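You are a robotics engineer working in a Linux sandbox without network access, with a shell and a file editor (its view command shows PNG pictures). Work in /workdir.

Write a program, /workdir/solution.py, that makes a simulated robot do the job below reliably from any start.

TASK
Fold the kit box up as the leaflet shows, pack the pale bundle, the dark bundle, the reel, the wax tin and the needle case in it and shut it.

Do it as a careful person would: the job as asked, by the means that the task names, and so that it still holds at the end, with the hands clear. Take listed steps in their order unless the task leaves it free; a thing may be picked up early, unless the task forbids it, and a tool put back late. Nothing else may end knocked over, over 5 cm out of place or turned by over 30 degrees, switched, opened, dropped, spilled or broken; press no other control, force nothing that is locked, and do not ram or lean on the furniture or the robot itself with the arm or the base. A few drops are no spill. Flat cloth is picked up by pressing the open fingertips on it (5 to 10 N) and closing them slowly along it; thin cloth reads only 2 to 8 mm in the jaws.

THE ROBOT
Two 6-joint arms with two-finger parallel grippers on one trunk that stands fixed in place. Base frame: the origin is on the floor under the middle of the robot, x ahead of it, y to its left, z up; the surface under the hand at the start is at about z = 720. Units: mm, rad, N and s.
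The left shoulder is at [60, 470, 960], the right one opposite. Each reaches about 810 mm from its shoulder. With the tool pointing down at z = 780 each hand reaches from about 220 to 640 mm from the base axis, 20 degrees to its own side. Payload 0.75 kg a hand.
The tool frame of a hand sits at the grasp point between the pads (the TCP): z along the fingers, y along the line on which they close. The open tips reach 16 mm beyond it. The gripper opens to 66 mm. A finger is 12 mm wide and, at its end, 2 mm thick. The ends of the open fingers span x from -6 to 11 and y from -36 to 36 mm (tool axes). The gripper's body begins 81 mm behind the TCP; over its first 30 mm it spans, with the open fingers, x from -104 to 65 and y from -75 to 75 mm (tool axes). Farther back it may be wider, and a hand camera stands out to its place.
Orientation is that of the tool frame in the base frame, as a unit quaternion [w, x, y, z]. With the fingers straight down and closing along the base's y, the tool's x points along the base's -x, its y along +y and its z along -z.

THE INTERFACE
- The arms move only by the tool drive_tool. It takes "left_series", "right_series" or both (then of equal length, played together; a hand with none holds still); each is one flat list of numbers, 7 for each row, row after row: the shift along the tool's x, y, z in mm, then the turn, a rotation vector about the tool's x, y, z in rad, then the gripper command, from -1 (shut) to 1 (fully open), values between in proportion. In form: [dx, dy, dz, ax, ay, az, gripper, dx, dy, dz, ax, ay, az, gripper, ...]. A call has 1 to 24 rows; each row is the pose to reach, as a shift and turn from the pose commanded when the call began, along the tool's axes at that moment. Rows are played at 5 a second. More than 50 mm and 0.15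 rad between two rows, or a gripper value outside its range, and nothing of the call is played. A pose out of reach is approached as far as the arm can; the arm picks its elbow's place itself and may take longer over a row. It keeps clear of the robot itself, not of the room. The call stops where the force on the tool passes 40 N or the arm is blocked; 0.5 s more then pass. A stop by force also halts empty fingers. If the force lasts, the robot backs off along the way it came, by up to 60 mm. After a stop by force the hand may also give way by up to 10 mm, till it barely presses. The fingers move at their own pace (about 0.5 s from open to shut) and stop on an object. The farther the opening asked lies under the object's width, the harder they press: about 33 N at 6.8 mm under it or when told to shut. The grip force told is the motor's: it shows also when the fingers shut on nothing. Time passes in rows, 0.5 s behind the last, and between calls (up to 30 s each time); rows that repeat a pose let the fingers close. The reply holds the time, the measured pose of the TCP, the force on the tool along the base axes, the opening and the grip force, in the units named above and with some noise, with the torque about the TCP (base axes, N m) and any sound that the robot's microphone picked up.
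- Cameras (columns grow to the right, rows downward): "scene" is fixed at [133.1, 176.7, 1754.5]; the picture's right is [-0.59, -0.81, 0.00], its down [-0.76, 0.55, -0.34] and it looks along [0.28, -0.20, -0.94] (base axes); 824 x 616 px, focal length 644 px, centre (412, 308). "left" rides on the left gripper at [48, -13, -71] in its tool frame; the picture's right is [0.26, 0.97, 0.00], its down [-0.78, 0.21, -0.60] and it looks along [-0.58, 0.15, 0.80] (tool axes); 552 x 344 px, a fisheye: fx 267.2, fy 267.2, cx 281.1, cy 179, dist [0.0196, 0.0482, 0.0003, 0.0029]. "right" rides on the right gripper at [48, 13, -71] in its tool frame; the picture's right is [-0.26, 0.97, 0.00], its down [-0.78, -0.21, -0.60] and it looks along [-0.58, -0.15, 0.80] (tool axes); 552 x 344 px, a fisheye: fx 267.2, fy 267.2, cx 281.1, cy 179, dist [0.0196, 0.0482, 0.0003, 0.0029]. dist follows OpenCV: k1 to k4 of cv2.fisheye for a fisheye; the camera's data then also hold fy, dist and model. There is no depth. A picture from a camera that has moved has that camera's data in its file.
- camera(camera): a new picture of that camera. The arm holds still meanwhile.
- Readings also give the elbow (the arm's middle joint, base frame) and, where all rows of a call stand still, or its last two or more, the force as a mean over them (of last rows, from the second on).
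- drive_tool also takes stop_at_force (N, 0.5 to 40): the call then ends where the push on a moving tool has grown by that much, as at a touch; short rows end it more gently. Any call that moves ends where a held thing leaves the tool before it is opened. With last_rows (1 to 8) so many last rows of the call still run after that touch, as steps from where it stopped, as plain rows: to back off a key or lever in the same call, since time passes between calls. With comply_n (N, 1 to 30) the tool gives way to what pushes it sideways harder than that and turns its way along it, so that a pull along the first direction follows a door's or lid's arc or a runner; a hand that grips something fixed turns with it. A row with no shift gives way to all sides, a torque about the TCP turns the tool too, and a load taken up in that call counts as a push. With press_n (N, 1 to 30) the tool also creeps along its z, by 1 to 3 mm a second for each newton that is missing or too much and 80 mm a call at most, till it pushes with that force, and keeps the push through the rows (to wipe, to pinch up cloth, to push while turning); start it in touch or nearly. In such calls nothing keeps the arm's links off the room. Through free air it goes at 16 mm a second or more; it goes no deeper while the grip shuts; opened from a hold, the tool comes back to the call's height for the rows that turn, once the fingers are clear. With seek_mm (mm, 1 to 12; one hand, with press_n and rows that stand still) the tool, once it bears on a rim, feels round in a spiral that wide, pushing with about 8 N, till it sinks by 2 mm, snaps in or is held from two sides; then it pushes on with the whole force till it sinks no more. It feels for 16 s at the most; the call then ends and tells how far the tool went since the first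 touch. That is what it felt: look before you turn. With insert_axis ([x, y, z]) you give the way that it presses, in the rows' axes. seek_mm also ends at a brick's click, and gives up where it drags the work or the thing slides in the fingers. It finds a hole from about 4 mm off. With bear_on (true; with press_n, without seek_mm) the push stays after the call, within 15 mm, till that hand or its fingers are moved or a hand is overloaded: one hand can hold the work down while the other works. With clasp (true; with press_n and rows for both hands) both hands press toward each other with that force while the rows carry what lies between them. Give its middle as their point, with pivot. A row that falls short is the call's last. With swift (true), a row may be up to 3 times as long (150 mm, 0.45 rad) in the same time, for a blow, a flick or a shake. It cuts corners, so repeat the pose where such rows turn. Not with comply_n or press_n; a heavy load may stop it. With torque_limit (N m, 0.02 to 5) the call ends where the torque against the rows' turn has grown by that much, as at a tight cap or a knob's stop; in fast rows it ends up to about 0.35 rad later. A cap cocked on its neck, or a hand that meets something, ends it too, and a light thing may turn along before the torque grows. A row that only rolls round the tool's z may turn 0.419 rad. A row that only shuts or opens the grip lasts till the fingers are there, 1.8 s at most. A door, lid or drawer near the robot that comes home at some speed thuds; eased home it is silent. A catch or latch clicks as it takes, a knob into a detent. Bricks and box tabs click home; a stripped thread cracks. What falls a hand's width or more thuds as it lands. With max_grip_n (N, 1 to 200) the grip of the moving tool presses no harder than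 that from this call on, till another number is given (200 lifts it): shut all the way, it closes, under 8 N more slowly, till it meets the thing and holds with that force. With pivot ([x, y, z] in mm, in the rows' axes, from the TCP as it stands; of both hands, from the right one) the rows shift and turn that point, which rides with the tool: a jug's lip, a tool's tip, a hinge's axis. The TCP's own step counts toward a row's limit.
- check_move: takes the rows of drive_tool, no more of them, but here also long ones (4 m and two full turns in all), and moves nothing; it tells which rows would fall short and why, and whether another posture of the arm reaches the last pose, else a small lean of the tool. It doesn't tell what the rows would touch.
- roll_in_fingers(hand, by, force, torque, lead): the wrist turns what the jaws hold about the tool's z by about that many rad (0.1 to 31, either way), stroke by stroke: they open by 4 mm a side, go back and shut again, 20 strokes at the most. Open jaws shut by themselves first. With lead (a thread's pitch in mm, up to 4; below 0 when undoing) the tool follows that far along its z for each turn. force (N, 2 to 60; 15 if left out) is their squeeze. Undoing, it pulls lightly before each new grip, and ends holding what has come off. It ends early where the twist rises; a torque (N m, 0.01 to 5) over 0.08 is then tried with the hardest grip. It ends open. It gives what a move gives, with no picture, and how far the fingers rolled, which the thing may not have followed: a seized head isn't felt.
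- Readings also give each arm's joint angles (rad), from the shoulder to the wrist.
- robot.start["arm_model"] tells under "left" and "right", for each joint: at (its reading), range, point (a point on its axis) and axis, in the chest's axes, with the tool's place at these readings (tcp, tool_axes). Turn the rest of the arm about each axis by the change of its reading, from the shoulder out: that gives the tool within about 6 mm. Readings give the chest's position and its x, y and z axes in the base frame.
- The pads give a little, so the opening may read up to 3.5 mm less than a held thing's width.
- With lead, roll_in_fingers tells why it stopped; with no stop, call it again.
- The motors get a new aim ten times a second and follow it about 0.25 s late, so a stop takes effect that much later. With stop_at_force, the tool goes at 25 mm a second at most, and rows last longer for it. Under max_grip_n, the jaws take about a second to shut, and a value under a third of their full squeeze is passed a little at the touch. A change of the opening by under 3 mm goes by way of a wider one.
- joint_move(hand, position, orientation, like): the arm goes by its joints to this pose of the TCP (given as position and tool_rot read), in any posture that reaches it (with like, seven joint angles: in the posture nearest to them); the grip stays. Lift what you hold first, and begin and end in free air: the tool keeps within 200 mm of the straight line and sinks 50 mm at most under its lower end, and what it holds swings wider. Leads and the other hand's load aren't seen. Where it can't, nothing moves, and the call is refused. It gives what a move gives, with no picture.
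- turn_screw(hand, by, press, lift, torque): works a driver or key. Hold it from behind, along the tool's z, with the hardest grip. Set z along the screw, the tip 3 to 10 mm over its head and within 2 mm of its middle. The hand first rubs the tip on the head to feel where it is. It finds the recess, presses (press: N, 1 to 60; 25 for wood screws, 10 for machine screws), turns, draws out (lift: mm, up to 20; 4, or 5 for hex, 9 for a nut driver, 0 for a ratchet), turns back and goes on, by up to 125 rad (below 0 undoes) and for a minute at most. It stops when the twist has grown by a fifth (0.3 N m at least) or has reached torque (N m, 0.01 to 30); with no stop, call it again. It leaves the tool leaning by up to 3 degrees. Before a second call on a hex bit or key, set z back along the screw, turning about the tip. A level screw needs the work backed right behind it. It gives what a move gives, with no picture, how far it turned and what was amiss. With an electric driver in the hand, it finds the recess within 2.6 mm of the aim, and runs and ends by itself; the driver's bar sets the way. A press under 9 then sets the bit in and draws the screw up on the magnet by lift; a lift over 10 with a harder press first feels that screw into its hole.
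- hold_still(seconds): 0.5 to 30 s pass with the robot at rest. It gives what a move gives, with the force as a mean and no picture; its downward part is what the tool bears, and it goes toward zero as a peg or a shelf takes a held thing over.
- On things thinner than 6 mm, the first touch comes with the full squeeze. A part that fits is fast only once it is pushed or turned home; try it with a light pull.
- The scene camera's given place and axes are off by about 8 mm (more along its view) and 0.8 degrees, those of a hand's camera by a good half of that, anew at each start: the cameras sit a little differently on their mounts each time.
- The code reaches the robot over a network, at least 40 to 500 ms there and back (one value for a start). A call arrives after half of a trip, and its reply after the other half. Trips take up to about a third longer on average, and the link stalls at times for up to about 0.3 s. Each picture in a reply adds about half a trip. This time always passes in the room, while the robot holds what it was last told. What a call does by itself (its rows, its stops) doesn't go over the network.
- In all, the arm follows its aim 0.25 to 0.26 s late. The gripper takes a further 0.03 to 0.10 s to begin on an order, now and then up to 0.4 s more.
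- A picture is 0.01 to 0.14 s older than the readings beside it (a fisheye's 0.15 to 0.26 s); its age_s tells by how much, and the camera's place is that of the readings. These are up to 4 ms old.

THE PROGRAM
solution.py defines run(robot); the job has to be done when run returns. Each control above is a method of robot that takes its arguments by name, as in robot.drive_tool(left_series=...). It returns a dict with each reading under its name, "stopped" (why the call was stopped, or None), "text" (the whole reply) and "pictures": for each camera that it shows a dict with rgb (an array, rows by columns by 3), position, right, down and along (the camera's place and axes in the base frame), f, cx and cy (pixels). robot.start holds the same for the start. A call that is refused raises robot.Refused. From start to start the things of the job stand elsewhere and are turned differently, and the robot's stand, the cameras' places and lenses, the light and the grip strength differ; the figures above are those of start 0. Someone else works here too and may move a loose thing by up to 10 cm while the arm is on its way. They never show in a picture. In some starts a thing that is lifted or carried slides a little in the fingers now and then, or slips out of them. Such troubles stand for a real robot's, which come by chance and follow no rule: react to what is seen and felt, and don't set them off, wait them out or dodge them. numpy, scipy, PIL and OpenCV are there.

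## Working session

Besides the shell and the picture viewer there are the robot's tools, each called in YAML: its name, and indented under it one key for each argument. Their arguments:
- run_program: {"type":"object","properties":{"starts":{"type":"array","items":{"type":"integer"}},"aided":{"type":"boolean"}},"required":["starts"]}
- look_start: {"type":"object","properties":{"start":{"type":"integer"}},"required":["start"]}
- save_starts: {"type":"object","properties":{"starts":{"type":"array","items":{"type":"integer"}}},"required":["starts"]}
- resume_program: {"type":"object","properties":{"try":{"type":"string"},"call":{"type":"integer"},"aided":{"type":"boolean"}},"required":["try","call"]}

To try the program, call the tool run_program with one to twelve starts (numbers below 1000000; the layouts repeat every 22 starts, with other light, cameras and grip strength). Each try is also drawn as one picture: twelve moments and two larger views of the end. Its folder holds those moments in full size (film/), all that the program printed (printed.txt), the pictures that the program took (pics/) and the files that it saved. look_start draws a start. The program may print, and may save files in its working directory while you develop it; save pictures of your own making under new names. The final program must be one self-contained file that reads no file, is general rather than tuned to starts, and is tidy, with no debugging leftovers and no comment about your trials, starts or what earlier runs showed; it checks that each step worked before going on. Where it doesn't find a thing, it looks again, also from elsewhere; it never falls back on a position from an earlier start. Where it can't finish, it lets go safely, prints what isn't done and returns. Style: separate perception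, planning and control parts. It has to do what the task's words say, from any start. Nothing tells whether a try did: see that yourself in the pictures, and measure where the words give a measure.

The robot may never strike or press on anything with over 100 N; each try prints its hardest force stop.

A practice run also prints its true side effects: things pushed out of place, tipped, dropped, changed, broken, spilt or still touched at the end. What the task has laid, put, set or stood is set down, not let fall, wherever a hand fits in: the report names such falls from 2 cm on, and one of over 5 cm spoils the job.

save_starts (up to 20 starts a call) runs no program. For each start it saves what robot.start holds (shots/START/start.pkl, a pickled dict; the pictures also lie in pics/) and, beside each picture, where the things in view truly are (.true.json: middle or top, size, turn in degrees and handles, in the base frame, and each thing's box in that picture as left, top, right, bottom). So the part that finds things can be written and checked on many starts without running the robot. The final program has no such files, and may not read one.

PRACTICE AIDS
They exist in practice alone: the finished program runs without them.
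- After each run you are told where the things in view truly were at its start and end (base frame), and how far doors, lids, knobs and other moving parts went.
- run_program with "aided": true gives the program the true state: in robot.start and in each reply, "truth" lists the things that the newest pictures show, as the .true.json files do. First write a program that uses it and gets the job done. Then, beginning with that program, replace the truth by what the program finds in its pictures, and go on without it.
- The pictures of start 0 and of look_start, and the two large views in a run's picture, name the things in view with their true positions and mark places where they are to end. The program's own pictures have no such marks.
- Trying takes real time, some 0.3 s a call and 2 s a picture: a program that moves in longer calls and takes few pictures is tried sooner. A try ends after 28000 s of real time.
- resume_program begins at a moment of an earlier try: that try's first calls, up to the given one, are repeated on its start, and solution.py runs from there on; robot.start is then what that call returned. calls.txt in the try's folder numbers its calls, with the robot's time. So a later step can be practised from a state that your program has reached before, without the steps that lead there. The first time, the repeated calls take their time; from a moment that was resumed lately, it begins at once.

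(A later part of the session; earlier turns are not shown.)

```bash
cd /workdir; cat src/60_plan.py src/65_strokes.py
```

```text
# ======================================================================================
# Planning: ways through the room
# ======================================================================================

NO_PUSH = np.zeros(3)
Step = namedtuple("Step", "tool push opening pace", defaults=(NO_PUSH, None, 25.0))


class Room:
    """What the arms have to keep clear of."""

    def __init__(self):
        self.box, self.spared = None, ()

    def clearance(self, balls):
        x, y, z, radius = balls.T
        stand = np.hypot(np.maximum(x - 175, 0), np.maximum(z - 840, 0))
        leaflet = (585 + 0.4 * (z - TABLE) - x) * 0.93
        gaps = [z - TABLE - 25, stand, leaflet]
        if self.box:
            gaps.append(self.box.distance(balls[:, :3]))
        return np.min(gaps, axis=0) - radius


def gap_between(balls, others):
    gaps = np.linalg.norm(balls[:, None, :3] - others[:, :3], axis=2) - others[:, 3]
    return gaps.min(1) - balls[:, 3]


def resting_posture(arm):
    return arm.joints_for(aim(-EZ, EY, vec(330, 380 * arm.side, 930)))


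def plan_route(arm, start, end, opening, room, others, enough=22.0):
    """Postures that lead from `start` to `end`, over and round what is in the way."""
    def clearance(postures):
        balls = np.concatenate([arm.body(q, opening) for q in postures])
        return min(room.clearance(balls).min(), gap_between(balls, others).min())

    def lifted(q, lift):
        return q - vec(0, lift, 0, 0, 0, 0)

    rest, lifts = resting_posture(arm), (0.1, 0.2, 0.35)
    routes = ([[end]] + [[lifted((start + end) / 2, lift), end] for lift in lifts]
              + [[lifted(start, lift), lifted(end, lift), end] for lift in lifts]
              + [[rest, end]] + [[lifted(start, lift), rest, lifted(end, lift), end] for lift in lifts])
    wanted, gaps = min(enough, clearance([start, end]) - 1), []
    for route in routes:
        gaps.append(clearance(np.concatenate([np.linspace(a, b, 2 + int(abs(a - b).max() / 0.12))
                                              for a, b in zip([start] + route, route)])))
        if gaps[-1] >= wanted:
            break
    return routes[int(np.argmax(gaps))]


def calibration_postures(arm, box, start, count=13):
    """Varied postures that show the flat card to a hand's camera, ordered into a short tour from `start`."""
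    random, card = np.random.default_rng(0), on_table(box.place)
    postures = []
    for _ in range(6000):
        tip = carry(card, random.uniform((-120, -190, 60), (120, 300, 170)))
        tilt = turn(EX, random.uniform(-40, 40)) @ turn(EY, random.uniform(-40, 40)) @ turn(EZ, random.uniform(-180, 180))
        tool = aim(-tilt[:, 2], tilt[:, 1], tip)
        eye, ray = carry(tool, arm.mount[:3, 3]), tool[:3, :3] @ vec(-0.35, 0, 0.93)
        spot = carry(inverse(card), eye + ray * (TABLE - eye[2]) / ray[2])
        body = carry(tool, vec(0, 0, -110))
        if (280 < tip[0] < 540 and 270 < body[0] < 500 and arm.side * body[1] > -150
                and ray[2] < -0.5 and abs(spot[0]) < 90 and -130 < spot[1] < 260):
            q = arm.joints_for(tool)
            if arm.margin(q) > 0.2 and abs(q[3]) < 1.5 and abs(q[5]) < 2.6:
                postures.append(q)
        if len(postures) == 12 * count:
            break
    postures = np.array(postures)
    scaled = postures / postures.std(0)
    chosen = [int(np.argmin(abs(postures - start).sum(1)))]
    while len(chosen) < count:
        chosen.append(int(np.linalg.norm(scaled[:, None] - scaled[chosen], axis=2).min(1).argmax()))
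    tour = [chosen.pop(0)]
    while chosen:
        tour.append(chosen.pop(int(abs(postures[chosen] - postures[tour[-1]]).max(1).argmin())))
    return postures[tour]
# ======================================================================================
# Planning: the hands' poses and strokes on the card
# ======================================================================================

TIP_HALF, PAD_SLOPE = 4.75, 5.0
FINGER_BALLS = 36
Style = namedtuple("Style", "lean flip")
STYLES = [Style(lean, flip) for lean in range(-40, 41, 5) for flip in SIGNS]


def finger_pose(style, direction, closing, point, offset=0.0):
    """Tool pose with the fingers along `direction`, but leaning about `closing` and turned round as the style says.

    The fingertips' foremost corners lie on a line through `point`, which is `offset` from their middle along `closing`.
    """
    fingers = turn(closing, style.lean) @ direction
    corner = TIP_HALF * np.sign(style.lean) * np.cross(fingers, closing)
    return aim(fingers, style.flip * closing, point - offset * closing - corner)


def stroke_body(arm, steps):
    return np.concatenate([arm.body(arm.joints_for(step.tool), step.opening or 0.0) for step in steps])


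def comfort(arm, steps, room, others=None):
    """How well a stroke suits an arm: about the least room (mm) that its joints and its body have left."""
    steps = [steps[0]._replace(tool=raised(steps[0].tool, 60))] + steps[:-1:1 + len(steps) // 4] + steps[-1:]
    postures = np.array([arm.joints_for(step.tool) for step in steps])
    joints = 150 * min(arm.margin(q) for q in postures) - 100 * (abs(np.diff(postures, axis=0)).max() > 2)
    if joints < -20:
        return joints - 100
    bodies = np.array([arm.body(q, step.opening or 0.0) for q, step in zip(postures, steps)])
    rooms = [joints, room.clearance(bodies[:, FINGER_BALLS:].reshape(-1, 4)).min() + 10]
    if room.spared:
        fingers = bodies[:, :FINGER_BALLS].reshape(-1, 4)
        rooms.append(2 * (room.box.distance(fingers[:, :3], room.spared) - fingers[:, 3]).min())
    if others is not None:
        rooms.append(gap_between(bodies.reshape(-1, 4), others).min())
    return -10 * np.log(np.exp(-np.array(rooms + [60]) / 10).sum()) - abs(postures[:, 5]).max()


def easiest(arm, room, plan, styles=STYLES, others=None):
    """The style in which the stroke `plan(style)` suits the arm best."""
    return max(styles, key=lambda style: comfort(arm, plan(style), room, others))


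def easiest_step(arm, room, steps, others=None):
    return easiest(arm, room, lambda step: [step], steps, others)


def pressing_poses(arm, point):
    """Poses in which the shut fingers stand on a point."""
    ahead, poses = np.degrees(np.arctan2(*(point - arm.shoulder)[1::-1])), []
    for heading, lean, twist in itertools.product((-45, -20, 0, 25), (10, 22, 34, 44), range(-135, 136, 45)):
        axes = turn(EZ, ahead + arm.side * heading) @ turn(EY, -lean) @ turn(EZ, twist)
        tool = aim(-axes[:, 2], axes[:, 1], point)
        poses.append(raised(tool, TIP_HALF * abs(tool[2, 0]) + 2 * abs(tool[2, 1])))
    return [Step(tool, opening=0.0) for tool in poses]


CLAMPED = 85.0


def clamping_poses(wall, foot):
    """Poses in which the jaws take a wall between them, with their tips on the floor at its foot."""
    return [Step(finger_pose(style, -wall.ray(CLAMPED), wall.ray(CLAMPED - 90), foot), opening=50.0) for style in STYLES]


FORK_TILT, PRELOAD, LIFT = 6.0, 11.0, 42.0


def fork_step(style, crease, point, push=NO_PUSH, opening=OPEN, pace=7):
    """The open hand, tilted outward a little, with the tip of its outer pad on `point`."""
    tool = finger_pose(style, -crease.ray(90 - FORK_TILT), crease.ray(-FORK_TILT), point, opening / 2)
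    return Step(tool, push, opening, pace)


def hook_step(style, crease, edge, gap, height, push=NO_PUSH):
    """The outer pad stands `gap` outside a panel's edge, its tip `height` over the table."""
    return fork_step(style, crease, vec(*edge[:2], TABLE + height) + gap * crease.out, push, pace=4)


def lift_steps(style, crease, preload):
    """The outer pad carries a panel's edge up by friction."""
    return [fork_step(style, crease, crease.at(angle, crease.reach) - THICK / 2 * crease.ray(angle + 90),
                      crease.moment(angle) / crease.reach * crease.ray(angle + 90)
                      - preload * (1 - angle / 100) * crease.ray(angle)) for angle in np.linspace(0, LIFT, 5)[1:]]


def sweep_step(style, crease, angle):
    """The outer pad holds the panel at this angle: first by its edge, later by its face."""
    overlap = crease.reach * np.interp(angle, (20, 70, 120, 150), (0.22, 0.29, 0.29, 0.22))
    pad, face = 90 - FORK_TILT - PAD_SLOPE, crease.ray(angle + 90)
    point = crease.at(angle, crease.reach) - overlap * crease.ray(max(angle, pad)) - THICK / 2 * face
    point[2] = max(point[2], TABLE + 2)
    lever = crease.reach - (overlap if angle > pad else 0)
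    push = crease.moment(angle) / lever * face - np.interp(angle, (40, 80), (4, 2)) * crease.ray(angle)
    return fork_step(style, crease, point, push, np.interp(angle, (45, 115), (OPEN, 26)))


def ear_steps(style, box, name, overfold):
    """The inner finger takes an ear round its crease; then the jaws squeeze it against the side wall."""
    crease, radius = Crease(box, name), 36.0
    inward, side = unit(crease.up * (1, 1, 0)), Crease(box, PANELS[name].parent)
    hinge = crease.origin + side.ray(side.rest) * 2

    def step(along, inside, push=NO_PUSH, opening=None):
        opening = np.clip(inside + 24, 8, OPEN) if opening is None else opening
        point = hinge + along * crease.out + inside * inward
        return Step(finger_pose(style, -EZ, inward, point, opening / 2), push, opening, 8)

    def round_to(angle, force):
        way = cosd(angle) * inward - sind(angle) * crease.out
        return step(radius * cosd(angle), radius * sind(angle), force * way)

    first = crease.rest - 38
    circle = [round_to(angle, crease.moment(angle + 10) / radius) for angle in np.linspace(first, 135, 9)]
    gap = 45 * np.tan(np.radians(180 - overfold)) + 1.5
    squeeze = [step(-radius, gap + 8, opening=gap + 16), step(-radius, gap, opening=gap), step(-radius, gap, opening=gap)]
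    return circle, squeeze, [round_to(angle, 0) for angle in (135, 110, 85, 60)]


Chain = namedtuple("Chain", "names edge lift rise opening")
FRONT = Chain(("front", "ridge", "inner"), -LID_Y - RIDGE - INNER,
              ((4, 3, 1), (9, 6, 3), (15, 10, 5), (23, 14, 7), (38, 19, 9)),
              ((22, 12, 5), (40, 17, 7), (58, 20, 8), (74, 24, 9), (86, 30, 11)), 30.0)
BACK = Chain(("back", "lid"), LID_Y + LID + THICK / 2,
             ((2, 1), (5, 4), (10, 8), (18, 12), (30, 15)),
             ((18, 8), (32, 10), (46, 11), (60, 11), (74, 12), (86, 14), (90, 27)), OPEN)


def chain_point(box, chain, folds=(), back=0.0):
    """A point `back` mm from the free edge of a chain of panels that have these folds."""
    return box.folded(dict(zip(chain.names, folds))).outside(chain.names[-1], chain.edge - back * np.sign(chain.edge))


def chain_lift_steps(style, box, chain):
    """The outer pad carries a chain's free edge up by friction."""
    crease, edges = Crease(box, chain.names[0]), [chain_point(box, chain, folds) for folds in chain.lift]
    return [fork_step(style, crease, edge, preload * unit(crease.origin - edge) + 1.5 * EZ)
            for edge, preload in zip(edges, (11, 10, 8, 6, 4))]


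def flap_steps(style, box):
    """The jaws hold the standing flap and lift the lid by it."""
    steps = []
    for back, lid, lean in ((0, 0, 0), (5, 2, 6), (12, 8, 15), (22, 12, 22), (31, 14, 26)):
        flap = Crease(box.folded({"back": back, "lid": lid}), "flap")
        angle = flap.rest + lean - back - lid
        steps.append(Step(finger_pose(style, -flap.ray(angle), flap.ray(angle - 90), flap.at(angle, 18)),
                          0.03 * back * EZ, 0.0, 12))
    return steps


def chain_rise_steps(style, box, chain):
    """The outer pad pushes a chain along till its first panel stands."""
    crease = Crease(box, chain.names[0])
    return [fork_step(style, crease, chain_point(box, chain, folds) - 16 * crease.ray(max(sum(folds), 79)),
                      -2 * crease.out, OPEN if folds[0] < 50 else chain.opening, 14)
            for folds in chain.rise if folds[0] > crease.rest + 5]


ROLL_PIVOT = vec(1.8 - WALL_Y, WALL + THICK / 2)


def round_ridge(radius, angle):
    """Place (y, z) at this distance from the top of the upright front wall, `angle` from upright toward the inside."""
    return ROLL_PIVOT + radius * vec(sind(angle), cosd(angle))


def roll_step(style, box, place, tilt, push, sink):
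    """The open hand with its inner fingertip at a place (y, z) in the box."""
    axes, inward = turn(box.way(1, 0), tilt), box.way(0, 1)
    tool = finger_pose(style, -axes @ EZ, axes @ inward, box.point(0, *place), OPEN / 2)
    return Step(tool, push * inward - sink * EZ, OPEN, 7)


def roll_up_steps(style, box):
    """The inner finger stands the front wall up and leans the inner wall over; sliding toward the ridge spares the ears."""
    start = carry(inverse(on_table(box.place)), chain_point(box, FRONT, back=14))[1:] - (20, 0)
    rows = ((47, -35, 1, 0), (45, 8, 1, 0), (42, 43, 0, 1), (39.5, 66, 0, 2))
    return [roll_step(style, box, start, 18, 0, 0)] + [
        roll_step(style, box, round_ridge(radius, angle), 18, push, sink) for radius, angle, push, sink in rows]


def roll_down_steps(style, box, radius):
    """The finger takes the inner wall past the ears and goes down along it to its edge."""
    rows = ((round_ridge(radius - 3, 83), 18, 0, 3), (round_ridge(radius - 4.5, 100), 16, 0, 4),
            (round_ridge(radius - 4.5, 124), 10, -1, 4), ((-61, 22), 2, -2, 4), ((-61, 10), -4, -2, 3),
            ((-61, THICK), -4, -2, 4))
    return [roll_step(style, box, *row) for row in rows]


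def roll_home_steps(style, box):
    """The finger pushes the inner wall's edge along the floor till the tabs drop into their slots."""
    rows = ((-63, 3.5, 6), (-70, 4, 11), (-76, 4.5, 12), (-79.4, 4.5, 12), (-79.4, 4.5, 6))
    return [roll_step(style, box, (y, z), -4, -push, 0) for y, z, push in rows]


def ridge_poses(box, outward=0):
    """Poses in which the shut fingertips stand across the ridge."""
    point = box.point(0, 3.5 - WALL_Y, WALL + THICK)
    return [Step(aim(box.way(sind(lean), sind(outward), -cosd(lean) * cosd(outward)), box.way(flip, 0),
                     point - box.way(0, 0.1 * outward)), opening=0.0) for lean in range(-30, 31, 10) for flip in SIGNS]


def shutting_steps(style, box):
    """The shut fingers push the lid over and down."""
    heading, twist = style
    now = vec(box.folds["back"], box.folds["lid"])
    table = [now - (7, 0)] + [folds for folds in ((62, 12), (76, 16), (85, 28), (85, 45), (85, 58), (85, 70), (85, 80),
                                                  (87, 86), (90, 90)) if sum(folds) > now.sum() + 4]
    steps = []
    for folds in table:
        lean = np.interp(sum(folds), (90, 180), (48, 25))
        axes = turn(EZ, box.place[2] + heading - 90) @ turn(EY, -lean) @ turn(EZ, twist)
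        tool = aim(-axes[:, 2], axes[:, 1], chain_point(box, BACK, folds, 30))
        face = box.way(0, -sind(sum(folds)), cosd(sum(folds)))
        steps.append(Step(shifted(tool, -TIP_HALF * abs(tool[:3, 0] @ face) * face), 1.5 * face, 0.0, 12))
    return steps


SHUTTING_STYLES = list(itertools.product((-30, -15, 0, 15, 30), range(-180, 180, 45)))
```

```bash
cd /workdir; cat src/70_control.py; cat dev/x.py dev/e15.py
```

```text
# ======================================================================================
# Control: driving the arms
# ======================================================================================

Aim = namedtuple("Aim", "joints opening push")


class Drive:
    """One arm's commands. Its joints sag and stick, so each command leads the angles that are wanted."""

    SAG = np.radians(vec(0, 0.142, 0.12, 0, 0, 0))
    FRICTION = np.radians(vec(0.1, 0.3, 0.48, 0.2, 0.25, 0.22))
    LOAD_FRICTION = np.radians(vec(0, 0.075, 0, 0, 0, 0))
    STIFFNESS = vec(60, 300, 300, 40, 50, 30)

    def __init__(self, arm, joints):
        self.arm = arm
        self.aim = Aim(joints, OPEN, NO_PUSH)
        self.command, self.known = None, False
        self.sense = np.zeros(6)
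        self.trim = np.zeros((2, 6))

    def advance(self, goal):
        """The believed tool pose to command so that the arm comes to the next aim."""
        self.sense = np.clip(self.sense + (goal.joints - self.aim.joints) / np.radians(0.03), -1, 1)
        self.aim = goal
        frames = self.arm.links(goal.joints)
        weight = self.arm.weight(frames)
        lead = (0.85 * self.sense * (self.FRICTION + self.LOAD_FRICTION * abs(weight)) - self.SAG * weight
                + (self.trim[1] * (1 + self.sense) + self.trim[0] * (1 - self.sense)) / 2
                + self.arm.torques(frames, carry(frames[-1], TIP), goal.push) / self.STIFFNESS)
        return self.arm.links(goal.joints + lead)[-1]

    def lose_track(self, joints, tool):
        """After a stop the command lies about where the tool is."""
        self.aim, self.command, self.known = Aim(joints, self.aim.opening, NO_PUSH), tool, False

    def learn(self, joints, gain):
        """Take up what a free move fell short by."""
        short = self.aim.joints - joints
        self.trim = np.clip(self.trim + gain * short * np.array([self.sense < -0.9, self.sense > 0.9]), -0.012, 0.012)


class Rig:
    """Both arms, moved in the room's true coordinates."""

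    def __init__(self, robot):
        self.robot, self.reply, self.room = robot, robot.start, Room()
        self.arms = {hand: Arm(hand, robot.start) for hand in HANDS}
        self.drives = {hand: Drive(arm, arm.solve(reported_pose(self.reply, hand))) for hand, arm in self.arms.items()}

    def joints(self, hand):
        return self.arms[hand].solve(reported_pose(self.reply, hand), self.drives[hand].aim.joints)

    def tool(self, hand):
        """Where the tool is."""
        return self.arms[hand].true_tool(self.joints(hand))

    def goal(self, hand):
        """Where the tool was last sent."""
        return self.arms[hand].true_tool(self.drives[hand].aim.joints)

    def lag(self, hand):
        return carry(self.tool(hand), TIP) - carry(self.goal(hand), TIP)

    def width(self, hand):
        return self.reply[hand + "_grip_width"]

    def anchor(self, hand):
        """Make the commanded pose known: rows are relative to it, and a stop changes it."""
        drive = self.drives[hand]
        command = drive.advance(drive.aim._replace(joints=self.joints(hand), push=NO_PUSH))
        x, y, z, w = Rotation.from_matrix(command[:3, :3]).as_quat().tolist()
        self.reply = self.robot.joint_move(hand=hand, position=command[:3, 3].tolist(), orientation=[w, x, y, z],
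                                           like=list(self.reply[hand + "_joint angles"]))
        drive.command, drive.known = command, True

    def play(self, aims, **options):
        """Play each hand's aims, five a second; tells whether all were played."""
        rows = self._commands(aims)
        for first in range(0, len(rows), 24):
            series = {hand + "_series": [] for hand in aims}
            for hand in aims:
                drive, origin = self.drives[hand], inverse(self.drives[hand].command)
                for drive.command, opening in (row[hand] for row in rows[first:first + 24]):
                    step, grip = origin @ drive.command, np.clip(2 * opening / OPEN - 1, -1, 1)
                    series[hand + "_series"] += np.r_[step[:3, 3], rotation_vector(step[:3, :3]), grip].tolist()
            self.reply = self.robot.drive_tool(**series, **options)
            if self.reply["stopped"] or "short by" in self.reply["text"]:
                for hand in aims:
                    self.drives[hand].lose_track(self.joints(hand), reported_pose(self.reply, hand))
                return False
        return True

    def _commands(self, aims):
        """Each row's commanded pose and opening for each hand; rows that would step too far are split."""
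        last, rows = {hand: self.drives[hand].command for hand in aims}, []
        for k in range(max(len(series) for series in aims.values())):
            goals = {hand: series[min(k, len(series) - 1)] for hand, series in aims.items()}
            steps = {hand: inverse(last[hand]) @ self.drives[hand].advance(goal) for hand, goal in goals.items()}
            parts = 1 + int(max(max(np.linalg.norm(step[:3, 3]) / 47, np.linalg.norm(rotation_vector(step[:3, :3])) / 0.14)
                                for step in steps.values()))
            rows += [{hand: (last[hand] @ part_of(steps[hand], (part + 1) / parts), goals[hand].opening) for hand in aims}
                     for part in range(parts)]
            last = {hand: rows[-1][hand][0] for hand in aims}
        return rows

    def line(self, hand, *steps):
        """Aims along straight lines through the steps."""
        arm, aims = self.arms[hand], [self.drives[hand].aim]
        for step in steps:
            last = aims[-1]
            previous = arm.true_tool(last.joints)
            start, shift = carry(previous, TIP), carry(step.tool, TIP) - carry(previous, TIP)
            rotation = rotation_vector(previous[:3, :3].T @ step.tool[:3, :3])
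            opening = last.opening if step.opening is None else step.opening
            count = 1 + int(max(np.linalg.norm(shift) / step.pace, np.linalg.norm(rotation) / min(0.11, step.pace / 60),
                                np.linalg.norm(step.push - last.push) / 9))
            for share in np.arange(1, count + 1) / count:
                axes = previous[:3, :3] @ spin(rotation * share)
                aims.append(Aim(arm.joints_for(pose(axes, start + shift * share - axes @ TIP), aims[-1].joints),
                                last.opening + (opening - last.opening) * share,
                                last.push + (step.push - last.push) * share))
        return aims[1:]

    def swing(self, hand, postures, opening):
        """Aims along straight lines in joint space."""
        arm, joints = self.arms[hand], [self.drives[hand].aim.joints]
        for posture in postures:
            tools = [arm.links(q)[-1] for q in np.linspace(joints[-1], posture, 13)]
            steps = [inverse(a) @ b for a, b in zip(tools, tools[1:])]
            rows = max(max(np.linalg.norm(step[:3, 3]) / 32, np.linalg.norm(rotation_vector(step[:3, :3])) / 0.1)
                       for step in steps)
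            joints += list(np.linspace(joints[-1], posture, int(12 * rows) + 2)[1:])
        return [Aim(q, opening, NO_PUSH) for q in joints[1:]]

    def move(self, hand, *steps, **options):
        return self.play({hand: self.line(hand, *steps)}, **options)

    def accept(self, hand):
        """Take where a hand has got to as where it was sent."""
        self.drives[hand].aim = self.drives[hand].aim._replace(joints=self.joints(hand))

    def body(self, hand):
        last = self.drives[hand].aim
        return self.arms[hand].body(last.joints, last.opening)

    def travel(self, hand, posture, opening=None):
        """Go through free air to a posture."""
        if not self.drives[hand].known:
            self.anchor(hand)
        last = self.drives[hand].aim
        opening = last.opening if opening is None else opening
        route = plan_route(self.arms[hand], last.joints, posture, opening, self.room, self.body(other(hand)))
        return self.play({hand: self.swing(hand, route, opening)})

    def approach(self, hand, tool, opening, height=70.0, gap=8.0):
        """Come from above to hover `gap` mm over a pose."""
        self.travel(hand, self.arms[hand].joints_for(raised(tool, height)), opening)
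        self.move(hand, Step(raised(tool, gap), pace=16))
        self.settle(hand)

    def rise(self, hand, height=70.0):
        self.move(hand, Step(raised(self.tool(hand), 6), pace=6), Step(raised(self.tool(hand), height)))

    def retire(self, hand):
        self.travel(hand, resting_posture(self.arms[hand]))

    def settle(self, hand, within=0.7):
        """Bring a free hand to where it was sent."""
        drive = self.drives[hand]
        for _ in range(4):
            if np.linalg.norm(self.lag(hand)) < within:
                break
            goal, joints = drive.aim, self.joints(hand)
            drive.learn(joints, 0.6)
            drive.aim = goal._replace(joints=joints)
            self.play({hand: [goal, goal]})

    def look(self, camera):
        if camera in HANDS:
            self.play({camera: [self.drives[camera].aim] * 2})
        return View(camera, self.robot.camera(camera=camera)["pictures"][camera])
# ---- experiment helpers ----
import pickle, time, os, glob
np.set_printoptions(precision=1,suppress=True,linewidth=200)
LOG=open('log.txt','w')
def log(*a):
    print(*a,file=LOG);LOG.flush()
FLAT={'left back ear':(-107.1,111.8),'back wall':(0,112.2),'left side':(-107.2,0),'front wall':(0,-112.2),'wall top':(0,-141.2),'inner wall':(0,-169.6),'right front ear':(107.1,-112.3),'left lid wing':(-96.9,222.7),'lid':(0,219.3),'left front ear':(-107.1,-112.3),'right back ear':(107.1,111.8),'right lid wing':(96.9,222.7),'lid flap':(0,321.6),'right side':(107.2,0),'':(0,0)}
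NAMES={'left side':('side',-1),'right side':('side',1),'front wall':'front','wall top':'ridge','inner wall':'inner','back wall':'back','lid':'lid','lid flap':'flap','left front ear':('front ear',-1),'right front ear':('front ear',1),'left back ear':('back ear',-1),'right back ear':('back ear',1),'left lid wing':('wing',-1),'right lid wing':('wing',1),'':'floor'}
def truthbox(T,old=None):
    "Box from a truth dict (true frame); folds not listed are kept from old"
    folds=dict(old.folds) if old else {}
    folds.update({NAMES[n[8:]]:t['now'] for n,t in T.items() if n.startswith('kit box') and 'now' in t})
    F=Box((0,0,0),folds).frames();a=[];b=[]
    for n,t in T.items():
        if n.startswith('kit box') and n[8:] in FLAT:
            k=NAMES[n[8:]];seen={NAMES[m[8:]] for m in T if m.startswith('kit box') and m[8:] in NAMES}|{'floor'};p=k;ok=True
            while p: ok&=p in seen or abs(folds.get(p,0))<1;p=PANELS[p].parent
            if ok: a.append(carry(F[k],vec(*FLAT[n[8:]],1.25))[:2]);b.append(t['centre'][:2])
    if len(a)<4: return Box(vec(*T['kit box']['centre'][:2],T['kit box']['yaw']),folds)
    a=np.array(a);b=np.array(b);a0=a-a.mean(0);b0=b-b.mean(0)
    y=np.degrees(np.arctan2((a0[:,0]*b0[:,1]-a0[:,1]*b0[:,0]).sum(),(a0*b0).sum()))
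    return Box(np.r_[b.mean(0)-turn(EZ,y)[:2,:2]@a.mean(0),y],folds)
def truthplace(T): return truthbox(T).place
def short(k): return k if isinstance(k,str) else ''.join(w[0] for w in k[0].split())+'LR'[k[1]>0]
def folds(b,only=None): return ' '.join(f'{short(k)}={v:.0f}' for k,v in b.folds.items() if abs(v)>1.5 and (only is None or abs(v-only.folds[k])>1))
def truth(rig,cams=('scene',),wait=True):
    T={}
    for c in cams:
        rig.view=rig.look(c) if wait else View(c,rig.robot.camera(camera=c)['pictures'][c]);T.update({t['name']:t for t in rig.robot.last.get('truth',[])})
    return T
def see(rig,tag='',cams=('scene','left','right')):
    "truth into the calibrated frame"
    T=truth(rig,cams);b=truthbox(T,rig.room.box);tp=b.place.copy()
    b.place=np.r_[carry(rig.offset,vec(*tp[:2],0))[:2],tp[2]+np.degrees(rotation_vector(rig.offset[:3,:3])[2])];rig.room.box=b
    log('##',tag,'t=%d'%rig.reply['time'],'call',rig.robot.count,b.place,folds(b));return T
def show(rig,h,tag=''):
    F=on_table(rig.room.box.place);p=carry(inverse(F),carry(rig.tool(h),TIP));o=other(h)
    log(f'  {tag:8s}',h[0],p,'lag',rig.lag(h)@F[:3,:3],'F',(np.array(rig.reply[h+'_ft_force'])@F[:3,:3]).round().astype(int),'w',rig.width(h),*(['| holder',rig.lag(o)@F[:3,:3]] if rig.drives[o].aim.push[2]<-1 else []),end if (end:=peek(rig,h)) else '')
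PEEK=True
def peek(rig,h):
    if not PEEK: return
    T=truth(rig,(h,),False);b=rig.room.box
    s=' '.join(f"{short(NAMES[n[8:]])}={t['now']:.0f}" for n,t in T.items() if n.startswith('kit box') and 'now' in t and abs(t['now']-b.folds[NAMES[n[8:]]])>2)
    k=T.get('kit box');return f"#{rig.robot.count} {s}"+(f" tilt {k['tilt']}" if k and k['tilt'] else '')
Folder.tell=lambda self,*a:log('  ',*a)
Folder.note=lambda self,tag,h:show(self.rig,h,tag)
def save(name,rig,**more):
    st=dict(errors={h:a.errors for h,a in rig.arms.items()},mount={h:a.mount for h,a in rig.arms.items()},drives={h:{**d.__dict__,'arm':None,'aim':tuple(d.aim)} for h,d in rig.drives.items()},
        reply={k:v for k,v in rig.reply.items() if k not in('pictures','truth')},start={k:v for k,v in rig.first.items() if k!='truth'},calls=rig.robot.count,offset=rig.offset,box=rig.room.box.__dict__,scene=rig.scene.errors,**more)
    st['start']['pictures']={c:{**p,'rgb':None} for c,p in st['start']['pictures'].items()}
    pickle.dump(st,open(name+'.pkl','wb'));log('saved',name,'after call',rig.robot.count)
class Spy:
    def __init__(s,r): s.r=r;s.count=0;s.start=r.start;s.Refused=r.Refused
    def __getattr__(s,n):
        f=getattr(s.r,n)
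        def g(**k):
            s.count+=1;s.last=r=f(**k)
            odd=[l for l in r['text'].split('\n') if l and not l.startswith(('stops so far','time','left_','right_','chest','left joints','right joints'))]
            if odd and n!='camera': log('   !!',s.count,n,str(odd)[:170])
            return r
        return g
def load(path,robot):
    sts=[pickle.load(open(f,'rb')) for f in glob.glob('/workdir/runs/'+path+'.pkl')];r=robot.start
    st=min(sts,key=lambda st:abs(st['reply']['time']-r['time'])+sum(np.abs(np.array(st['reply'][h+'_position'])-r[h+'_position']).sum() for h in HANDS))
    robot=Spy(robot);robot.start=st['start'];rig=Rig(robot);rig.first=st['start']
    rig.reply=st['reply'];robot.count=st['calls'];rig.offset=st['offset'];rig.room.box=Box(**st['box']);rig.scene=SceneCamera();rig.scene.errors=st['scene']
    for h in HANDS:
        rig.arms[h].errors=st['errors'][h];d=rig.drives[h];d.__dict__.update(st['drives'][h]);d.arm=rig.arms[h];d.aim=Aim(*d.aim)
    return rig,st
def begin(robot):
    "anchor, retire, and calibrate or load the stored calibration"
    robot=Spy(robot);rig=Rig(robot);rig.first=robot.start;rig.scene=SceneCamera()
    rig.key=key='%d_%d'%tuple(np.round(robot.start['pictures']['scene']['position'][:2]))
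    for h in HANDS: rig.anchor(h)
    rig.play({h:rig.swing(h,[resting_posture(rig.arms[h])],OPEN) for h in HANDS})
    if os.path.exists(f'/workdir/cal/{key}.pkl'):
        st=pickle.load(open(f'/workdir/cal/{key}.pkl','rb'));rig.offset=st['offset'];rig.scene.errors=st['scene']
        for h in HANDS: rig.arms[h].errors=st['errors'][h];rig.drives[h].trim=st['drives'][h]['trim']
        see(rig,'start',('scene',));return rig
    box=rig.room.box=truthbox(truth(rig));t0=box.place.copy()
    cal=Calibration({**rig.arms,'scene':rig.scene},box);cal.add(rig.view)
    for h in HANDS:
        for q in calibration_postures(rig.arms[h],box,rig.joints(h)):
            rig.travel(h,q);rig.drives[h].learn(rig.joints(h),.3);cal.add(rig.look(h))
        rig.retire(h)
    log('cal',[int(v) for v in cal.finish().values()],box.place,t0);rig.offset=on_table(box.place)@inverse(on_table(t0))
    save('cal_'+key,rig);return rig

Folder.measure=lambda self,h,name:(see(self.rig,'measure',(h,)),self.box.folds[name])[1]
_play=Rig.play;DATA=open('data.pkl','wb')
def play_logged(self,aims,**o):
    ok=_play(self,aims,**o)
    if ok:
        for h in aims:
            d=self.drives[h];q=self.joints(h)
            pickle.dump((self.robot.count,h,self.arms[h].solve(d.command,q),q,d.aim.joints,d.aim.push,d.sense,self.reply[h+'_ft_force'],self.reply[h+'_moment']),DATA)
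        DATA.flush()
    return ok
Rig.play=play_logged
def guess(rig,name,v):
    if rig.key=='dry': rig.room.box.folds[name]=v
def run(robot):
    if robot: rig,st=load('032_*/s4',robot);rig.key=''
    else: rig=begin(robot);rig.room.box=Box((400,0,0),{('side',-1):90,('side',1):90,**dict.fromkeys(EARS,90),'front':90,'ridge':90,'inner':90})
    f=Folder(rig);WALLS=['front','ridge',('side',-1),('side',1)]+EARS
    rig.room.spared=WALLS
    f.drag(vec(*eval(os.environ.get("TO","(400,-65,0)"))),(15,200));rig.retire('right');rig.retire('left');see(rig,'dragged');save('s5',rig)
    for name in(('wing',-1),('wing',1),'flap'):
        s=name[1] if name!='flap' else 0
        rig.room.spared=WALLS+[w for w in(('wing',-1),('wing',1)) if w!=name and f.box.folds[w]>20]
        c=Crease(f.box,name);c.origin=c.origin+f.box.way(0,-12*abs(s))
        f.sweep('left',c,163 if s else 168,[h for x in((-25*s,-50*s) if s else (0,)) for y in((190,) if s else (160,185)) for h in f.on_card('right',x,y)],0);guess(rig,name,90);see(rig,'wing',('scene',))
    rig.room.spared=WALLS
    save('s6',rig)
    if min(f.box.folds[n] for n in (('wing',-1),('wing',1),'flap'))<70: return
    holds=[h for y in(0,25) for h in f.on_card('right',0,y)]
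    f.lift_lid(holds);guess(rig,'back',11);guess(rig,'lid',3);see(rig,'lifted')
    f.raise_chain('left',BACK,holds);guess(rig,'back',50);guess(rig,'lid',9);see(rig,'lid up');save('s7',rig)
    if f.box.folds['back']<30: return
    rig.room.spared=[]
    f.shut_lid();see(rig,'shut');save('s8',rig)
```

```bash
cd /workdir; cat src/80_fold.py
```

```text
# ======================================================================================
# Control: folding
# ======================================================================================

class Folder:
    """Works the card with both hands."""

    HOLD, DRAG = 22.0, 12.0

    def __init__(self, rig):
        self.rig = rig

    @property
    def box(self):
        return self.rig.room.box

    @property
    def front_hand(self):
        return "right" if abs(wrap(self.box.place[2])) < 90 else "left"

    @property
    def lid_hand(self):
        return other(self.front_hand)

    def press(self, hand, step, force):
        """Come down to a step, shut the fingers and stand them on the card."""
        rig = self.rig
        rig.approach(hand, step.tool, step.opening)
        if step.opening:
            rig.move(hand, Step(raised(step.tool, 4), pace=4), *[Step(raised(step.tool, 4), opening=0.0)] * 4, max_grip_n=200)
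        rig.move(hand, Step(step.tool, -2 * EZ, pace=4), Step(step.tool, -9 * EZ))
        rig.accept(hand)
        rig.move(hand, Step(raised(rig.tool(hand), -0.3), -force * EZ))

    def on_card(self, hand, x, y):
        return pressing_poses(self.rig.arms[hand], self.box.point(x, y, THICK))

    def drag(self, place, spots=(-40, 200)):
        """Slide the card over the table under a finger of each hand."""
        rig, hands = self.rig, (self.front_hand, self.lid_hand)
        for hand, y in zip(hands, spots):
            self.press(hand, easiest_step(rig.arms[hand], rig.room, self.on_card(hand, 0, y), rig.body(other(hand))), self.DRAG)
        start = self.box.place.copy()
        change = np.r_[place[:2] - start[:2], wrap(place[2] - start[2])]
        count = 2 + int((np.linalg.norm(change[:2]) + 3.5 * abs(change[2])) / 10)
        aims = {}
        for hand in hands:
            held = inverse(on_table(start)) @ rig.goal(hand)
            tools = [on_table(start + change * share) @ held for share in np.linspace(0, 1, count)]
            aims[hand] = [Aim(rig.arms[hand].joints_for(b), 0.0, 4 * unit(carry(b, TIP) - carry(a, TIP)) - self.DRAG * EZ)
                          for a, b in zip(tools, tools[1:])]
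        rig.play(aims)
        for _ in range(4):
            lags = {hand: rig.lag(hand) * (1, 1, 0) for hand in hands}
            if max(np.linalg.norm(lag) for lag in lags.values()) < 5:
                break
            rig.play({hand: [rig.drives[hand].aim._replace(push=rig.drives[hand].aim.push - 0.3 * lag)] * 2
                      for hand, lag in lags.items()})
        rig.play({hand: rig.line(hand, Step(raised(rig.tool(hand), 6), pace=6), Step(raised(rig.tool(hand), 70)))
                  for hand in hands})
        self.box.place[:] = place

    def stroke(self, hand, *steps, **options):
        """Move one hand while the other, which holds the card down, leans against its push."""
        aims, held = self.rig.line(hand, *steps), self.rig.drives[other(hand)].aim
        counter = [held._replace(push=-0.5 * goal.push * (1, 1, 0) - self.HOLD * EZ) for goal in aims]
        return self.rig.play({hand: aims, other(hand): counter}, **options)

    def follow(self, hand, steps, stages, tag=''):
        """Play a stroke in stages, pushing harder or less hard by how far the hand trails or leads."""
        correction = np.zeros(3)
        for stage in np.array_split(np.arange(len(steps)), stages):
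            self.stroke(hand, *[steps[k]._replace(push=steps[k].push + correction) for k in stage])
            self.note(f'{tag} {stage[-1]}', hand)
            correction = np.clip(correction - vec(0.25, 0.25, 0.8) * self.rig.lag(hand), vec(-4, -4, -8), 4)

    def team_up(self, hand, plan, holds, styles=STYLES):
        """Bring one hand over the start of its stroke and the other to one of the holds; gives the stroke's style."""
        rig, arm, holder = self.rig, self.rig.arms[hand], self.rig.arms[other(hand)]
        style = easiest(arm, rig.room, plan, styles)
        for _ in range(2):
            steps = plan(style)
            swept = stroke_body(arm, steps + [step._replace(tool=raised(step.tool, 60)) for step in steps[-1:]])
            hold = easiest_step(holder, rig.room, holds, swept)
            style = easiest(arm, rig.room, plan, styles, stroke_body(holder, [hold._replace(opening=0.0)]))
        self.tell(style, np.degrees(np.arccos(-hold.tool[2, 2])).round())
        self.press(other(hand), hold, self.HOLD)
        rig.approach(hand, plan(style)[0].tool, plan(style)[0].opening)
        return style

    def let_go(self, hand, opening=None):
        rig, holder = self.rig, other(hand)
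        rig.rise(hand, 60)
        self.measure(hand, "floor")
        rig.retire(hand)
        if opening:
            rig.move(holder, *[Step(raised(rig.tool(holder), 2), opening=opening)] * 3)
        rig.rise(holder, 70)
        self.measure(holder, "floor")
        rig.retire(holder)

    def catch_edge(self, hand, style, crease, edge, steps):
        """Slide the outer pad over the table against an edge that lies flat, and carry that along the steps."""
        rig, touch = self.rig, hook_step(style, crease, edge, 0, 0)
        rig.move(hand, hook_step(style, crease, edge, 6, 0, -4 * EZ), hook_step(style, crease, edge, 6, 0, -11 * EZ),
                 max_grip_n=200)
        self.note('down', hand)
        for shove in (8, 10, 12, 14, 16):
            rig.accept(hand)
            self.stroke(hand, Step(shifted(rig.tool(hand), -1.5 * crease.out), -shove * crease.out - 6 * EZ))
            self.note('shove', hand)
            if (rig.tool(hand) - touch.tool)[:3, 3] @ crease.out < 1.0:
                break
        offset = carry(rig.tool(hand), TIP) - carry(touch.tool, TIP)
        self.tell('offset', offset @ crease.out, offset[2])
        rig.accept(hand)
        self.stroke(hand, *[step._replace(tool=shifted(step.tool, offset)) for step in steps])
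        self.note('lifted', hand)
        over = hook_step(style, crease, edge, 10, 30)
        self.stroke(hand, Step(raised(rig.goal(hand), 5), pace=12), over._replace(pace=12))

    def sweep(self, hand, crease, angle, holds, wait=0):
        """Lift a panel by its edge and carry it over to this angle, the other hand holding its neighbour down."""
        edge = crease.at(crease.rest, crease.reach)
        height = max(2, edge[2] - TABLE - 14)
        style = self.team_up(hand, lambda style: [hook_step(style, crease, edge, 6, height)] + [
            sweep_step(style, crease, value) for value in (70, 110, angle)], holds)
        for _ in range(4):
            if crease.rest < 10:
                self.catch_edge(hand, style, crease, crease.at(crease.rest, crease.reach), lift_steps(style, crease, PRELOAD))
                crease.rest = self.measure(hand, crease.name)
        if crease.rest >= 10:
            self.rig.move(hand, hook_step(style, crease, edge, 6, height))
            self.follow(hand, [sweep_step(style, crease, value) for value in [*np.linspace(crease.rest, angle, 12), *[angle] * 3]], 5)
            for _ in range(wait):
                self.rig.robot.hold_still(seconds=20)
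                self.note('held', hand)
            crease.rest = crease.rest_after(angle)
            back = [sweep_step(style, crease, value) for value in np.linspace(angle, crease.rest - 10, 5)[1:]]
            self.stroke(hand, *[step._replace(pace=10) for step in back[:-1]], back[-1]._replace(push=NO_PUSH))
        self.let_go(hand)

    def fold_ear(self, name, overfold):
        """One hand clamps the side wall, the other folds its ear."""
        side, back = PANELS[name].parent, name[0] == "back ear"
        hand, clamped = self.lid_hand if back else self.front_hand, self.box.folded({side: CLAMPED})
        holds = [step for y in (0, 14, 28) for step in clamping_poses(
            Crease(self.box, side), self.box.point(side[1] * SIDE_X, -y if back else y, THICK))]
        self.rig.room.spared = [ear for ear in EARS if ear != name and abs(self.box.folds[ear]) > 12]
        style = self.team_up(hand, lambda style: sum(ear_steps(style, clamped, name, overfold)[:2], []), holds)
        self.rig.room.spared = ()
        circle, squeeze, retreat = ear_steps(style, clamped, name, overfold)
        self.note('clamped', hand)
        self.follow(hand, circle, 3)
        self.stroke(hand, *squeeze, squeeze[-1], max_grip_n=200)
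        self.note('squeezed', hand)
        self.stroke(hand, *retreat)
        self.let_go(hand, 44.0)

    def lift_lid(self, holds):
        rig, hand = self.rig, self.lid_hand
        style = self.team_up(hand, lambda style: [step._replace(opening=40.0) for step in flap_steps(style, self.box)], holds)
        steps = flap_steps(style, self.box)
        rig.move(hand, steps[0]._replace(opening=40.0), *[steps[0]] * 4, max_grip_n=200)
        self.note('gripped', hand)
        self.follow(hand, steps[1:], 2)
        self.stroke(hand, *steps[-2:1:-1], *[steps[2]._replace(opening=50.0)] * 3)
        self.let_go(hand)

    def raise_chain(self, hand, chain, holds):
        crease = Crease(self.box, chain.names[0])
        style = self.team_up(hand, lambda style: [hook_step(style, crease, chain_point(self.box, chain), 6, 2)]
                             + chain_rise_steps(style, self.box, chain), holds)
        for _ in range(3):
            if chain_point(self.box, chain)[2] < TABLE + 10:
                self.catch_edge(hand, style, crease, chain_point(self.box, chain), chain_lift_steps(style, self.box, chain))
                self.measure(hand, chain.names[0])
        edge = chain_point(self.box, chain)
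        if edge[2] >= TABLE + 10:
            height = max(2, edge[2] - TABLE - 16)
            self.rig.move(hand, hook_step(style, crease, edge, 10, height + 25), hook_step(style, crease, edge, 6, height))
            steps = chain_rise_steps(style, self.box, chain)
            self.follow(hand, steps, 3)
            self.stroke(hand, *[step._replace(push=NO_PUSH) for step in steps[-2:-6:-1]])
        self.let_go(hand)

    def roll_over(self):
        rig, hand, box = self.rig, self.front_hand, self.box
        style = self.team_up(hand, lambda style: roll_up_steps(style, box) + roll_down_steps(style, box, 40),
                             self.on_card(other(hand), 0, 45))
        self.follow(hand, roll_up_steps(style, box), 3)
        radius = 39.5 + rig.lag(hand) @ box.way(0, sind(66), cosd(66))
        self.follow(hand, roll_down_steps(style, box, radius), 6)
        for step in roll_home_steps(style, box):
            self.stroke(hand, step, step)
            self.note('home', hand)
        rig.accept(hand)
        self.stroke(hand, Step(shifted(rig.tool(hand), self.box.way(0, 8)), pace=3))
        self.note('off', hand)
        self.let_go(hand)

    def seat_tabs(self):
        rig, hand = self.rig, self.front_hand
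        self.press(hand, easiest_step(rig.arms[hand], rig.room, ridge_poses(self.box)), 12)
        self.note('ridge', hand)
        for force in (18, 24):
            rig.move(hand, *[Step(rig.goal(hand), -force * EZ)] * 2)
            self.note('ridge', hand)
        rig.rise(hand)
        rig.retire(hand)

    def shut_lid(self):
        rig, hand, holder = self.rig, self.lid_hand, self.front_hand
        style = easiest(rig.arms[hand], rig.room, lambda style: shutting_steps(style, self.box), SHUTTING_STYLES)
        self.tell(style)
        steps = shutting_steps(style, self.box)
        self.press(holder, easiest_step(rig.arms[holder], rig.room, ridge_poses(self.box, 25)), 14)
        before = shifted(steps[0].tool, self.box.way(0, 45))
        rig.approach(hand, before, 0.0, 30, 0)
        for k, step in enumerate(steps):
            if k == len(steps) - 5:
                rig.move(holder, Step(raised(rig.tool(holder), 6), pace=6),
                         Step(shifted(rig.tool(holder), self.box.way(0, -140, 30))))
            rig.move(hand, step)
            self.note('lid', hand)
        for push in (self.box.way(0, -1, -5), self.box.way(0, -3, -12)):
            rig.move(hand, steps[-1]._replace(push=push), steps[-1]._replace(push=push))
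            self.note('home', hand)
        for height in (4, 12, 30):
            rig.move(hand, Step(raised(steps[-1].tool, height), pace=4))
            self.note('off', hand)
        rig.rise(hand, 60)
        rig.retire(hand)
        rig.retire(holder)
```

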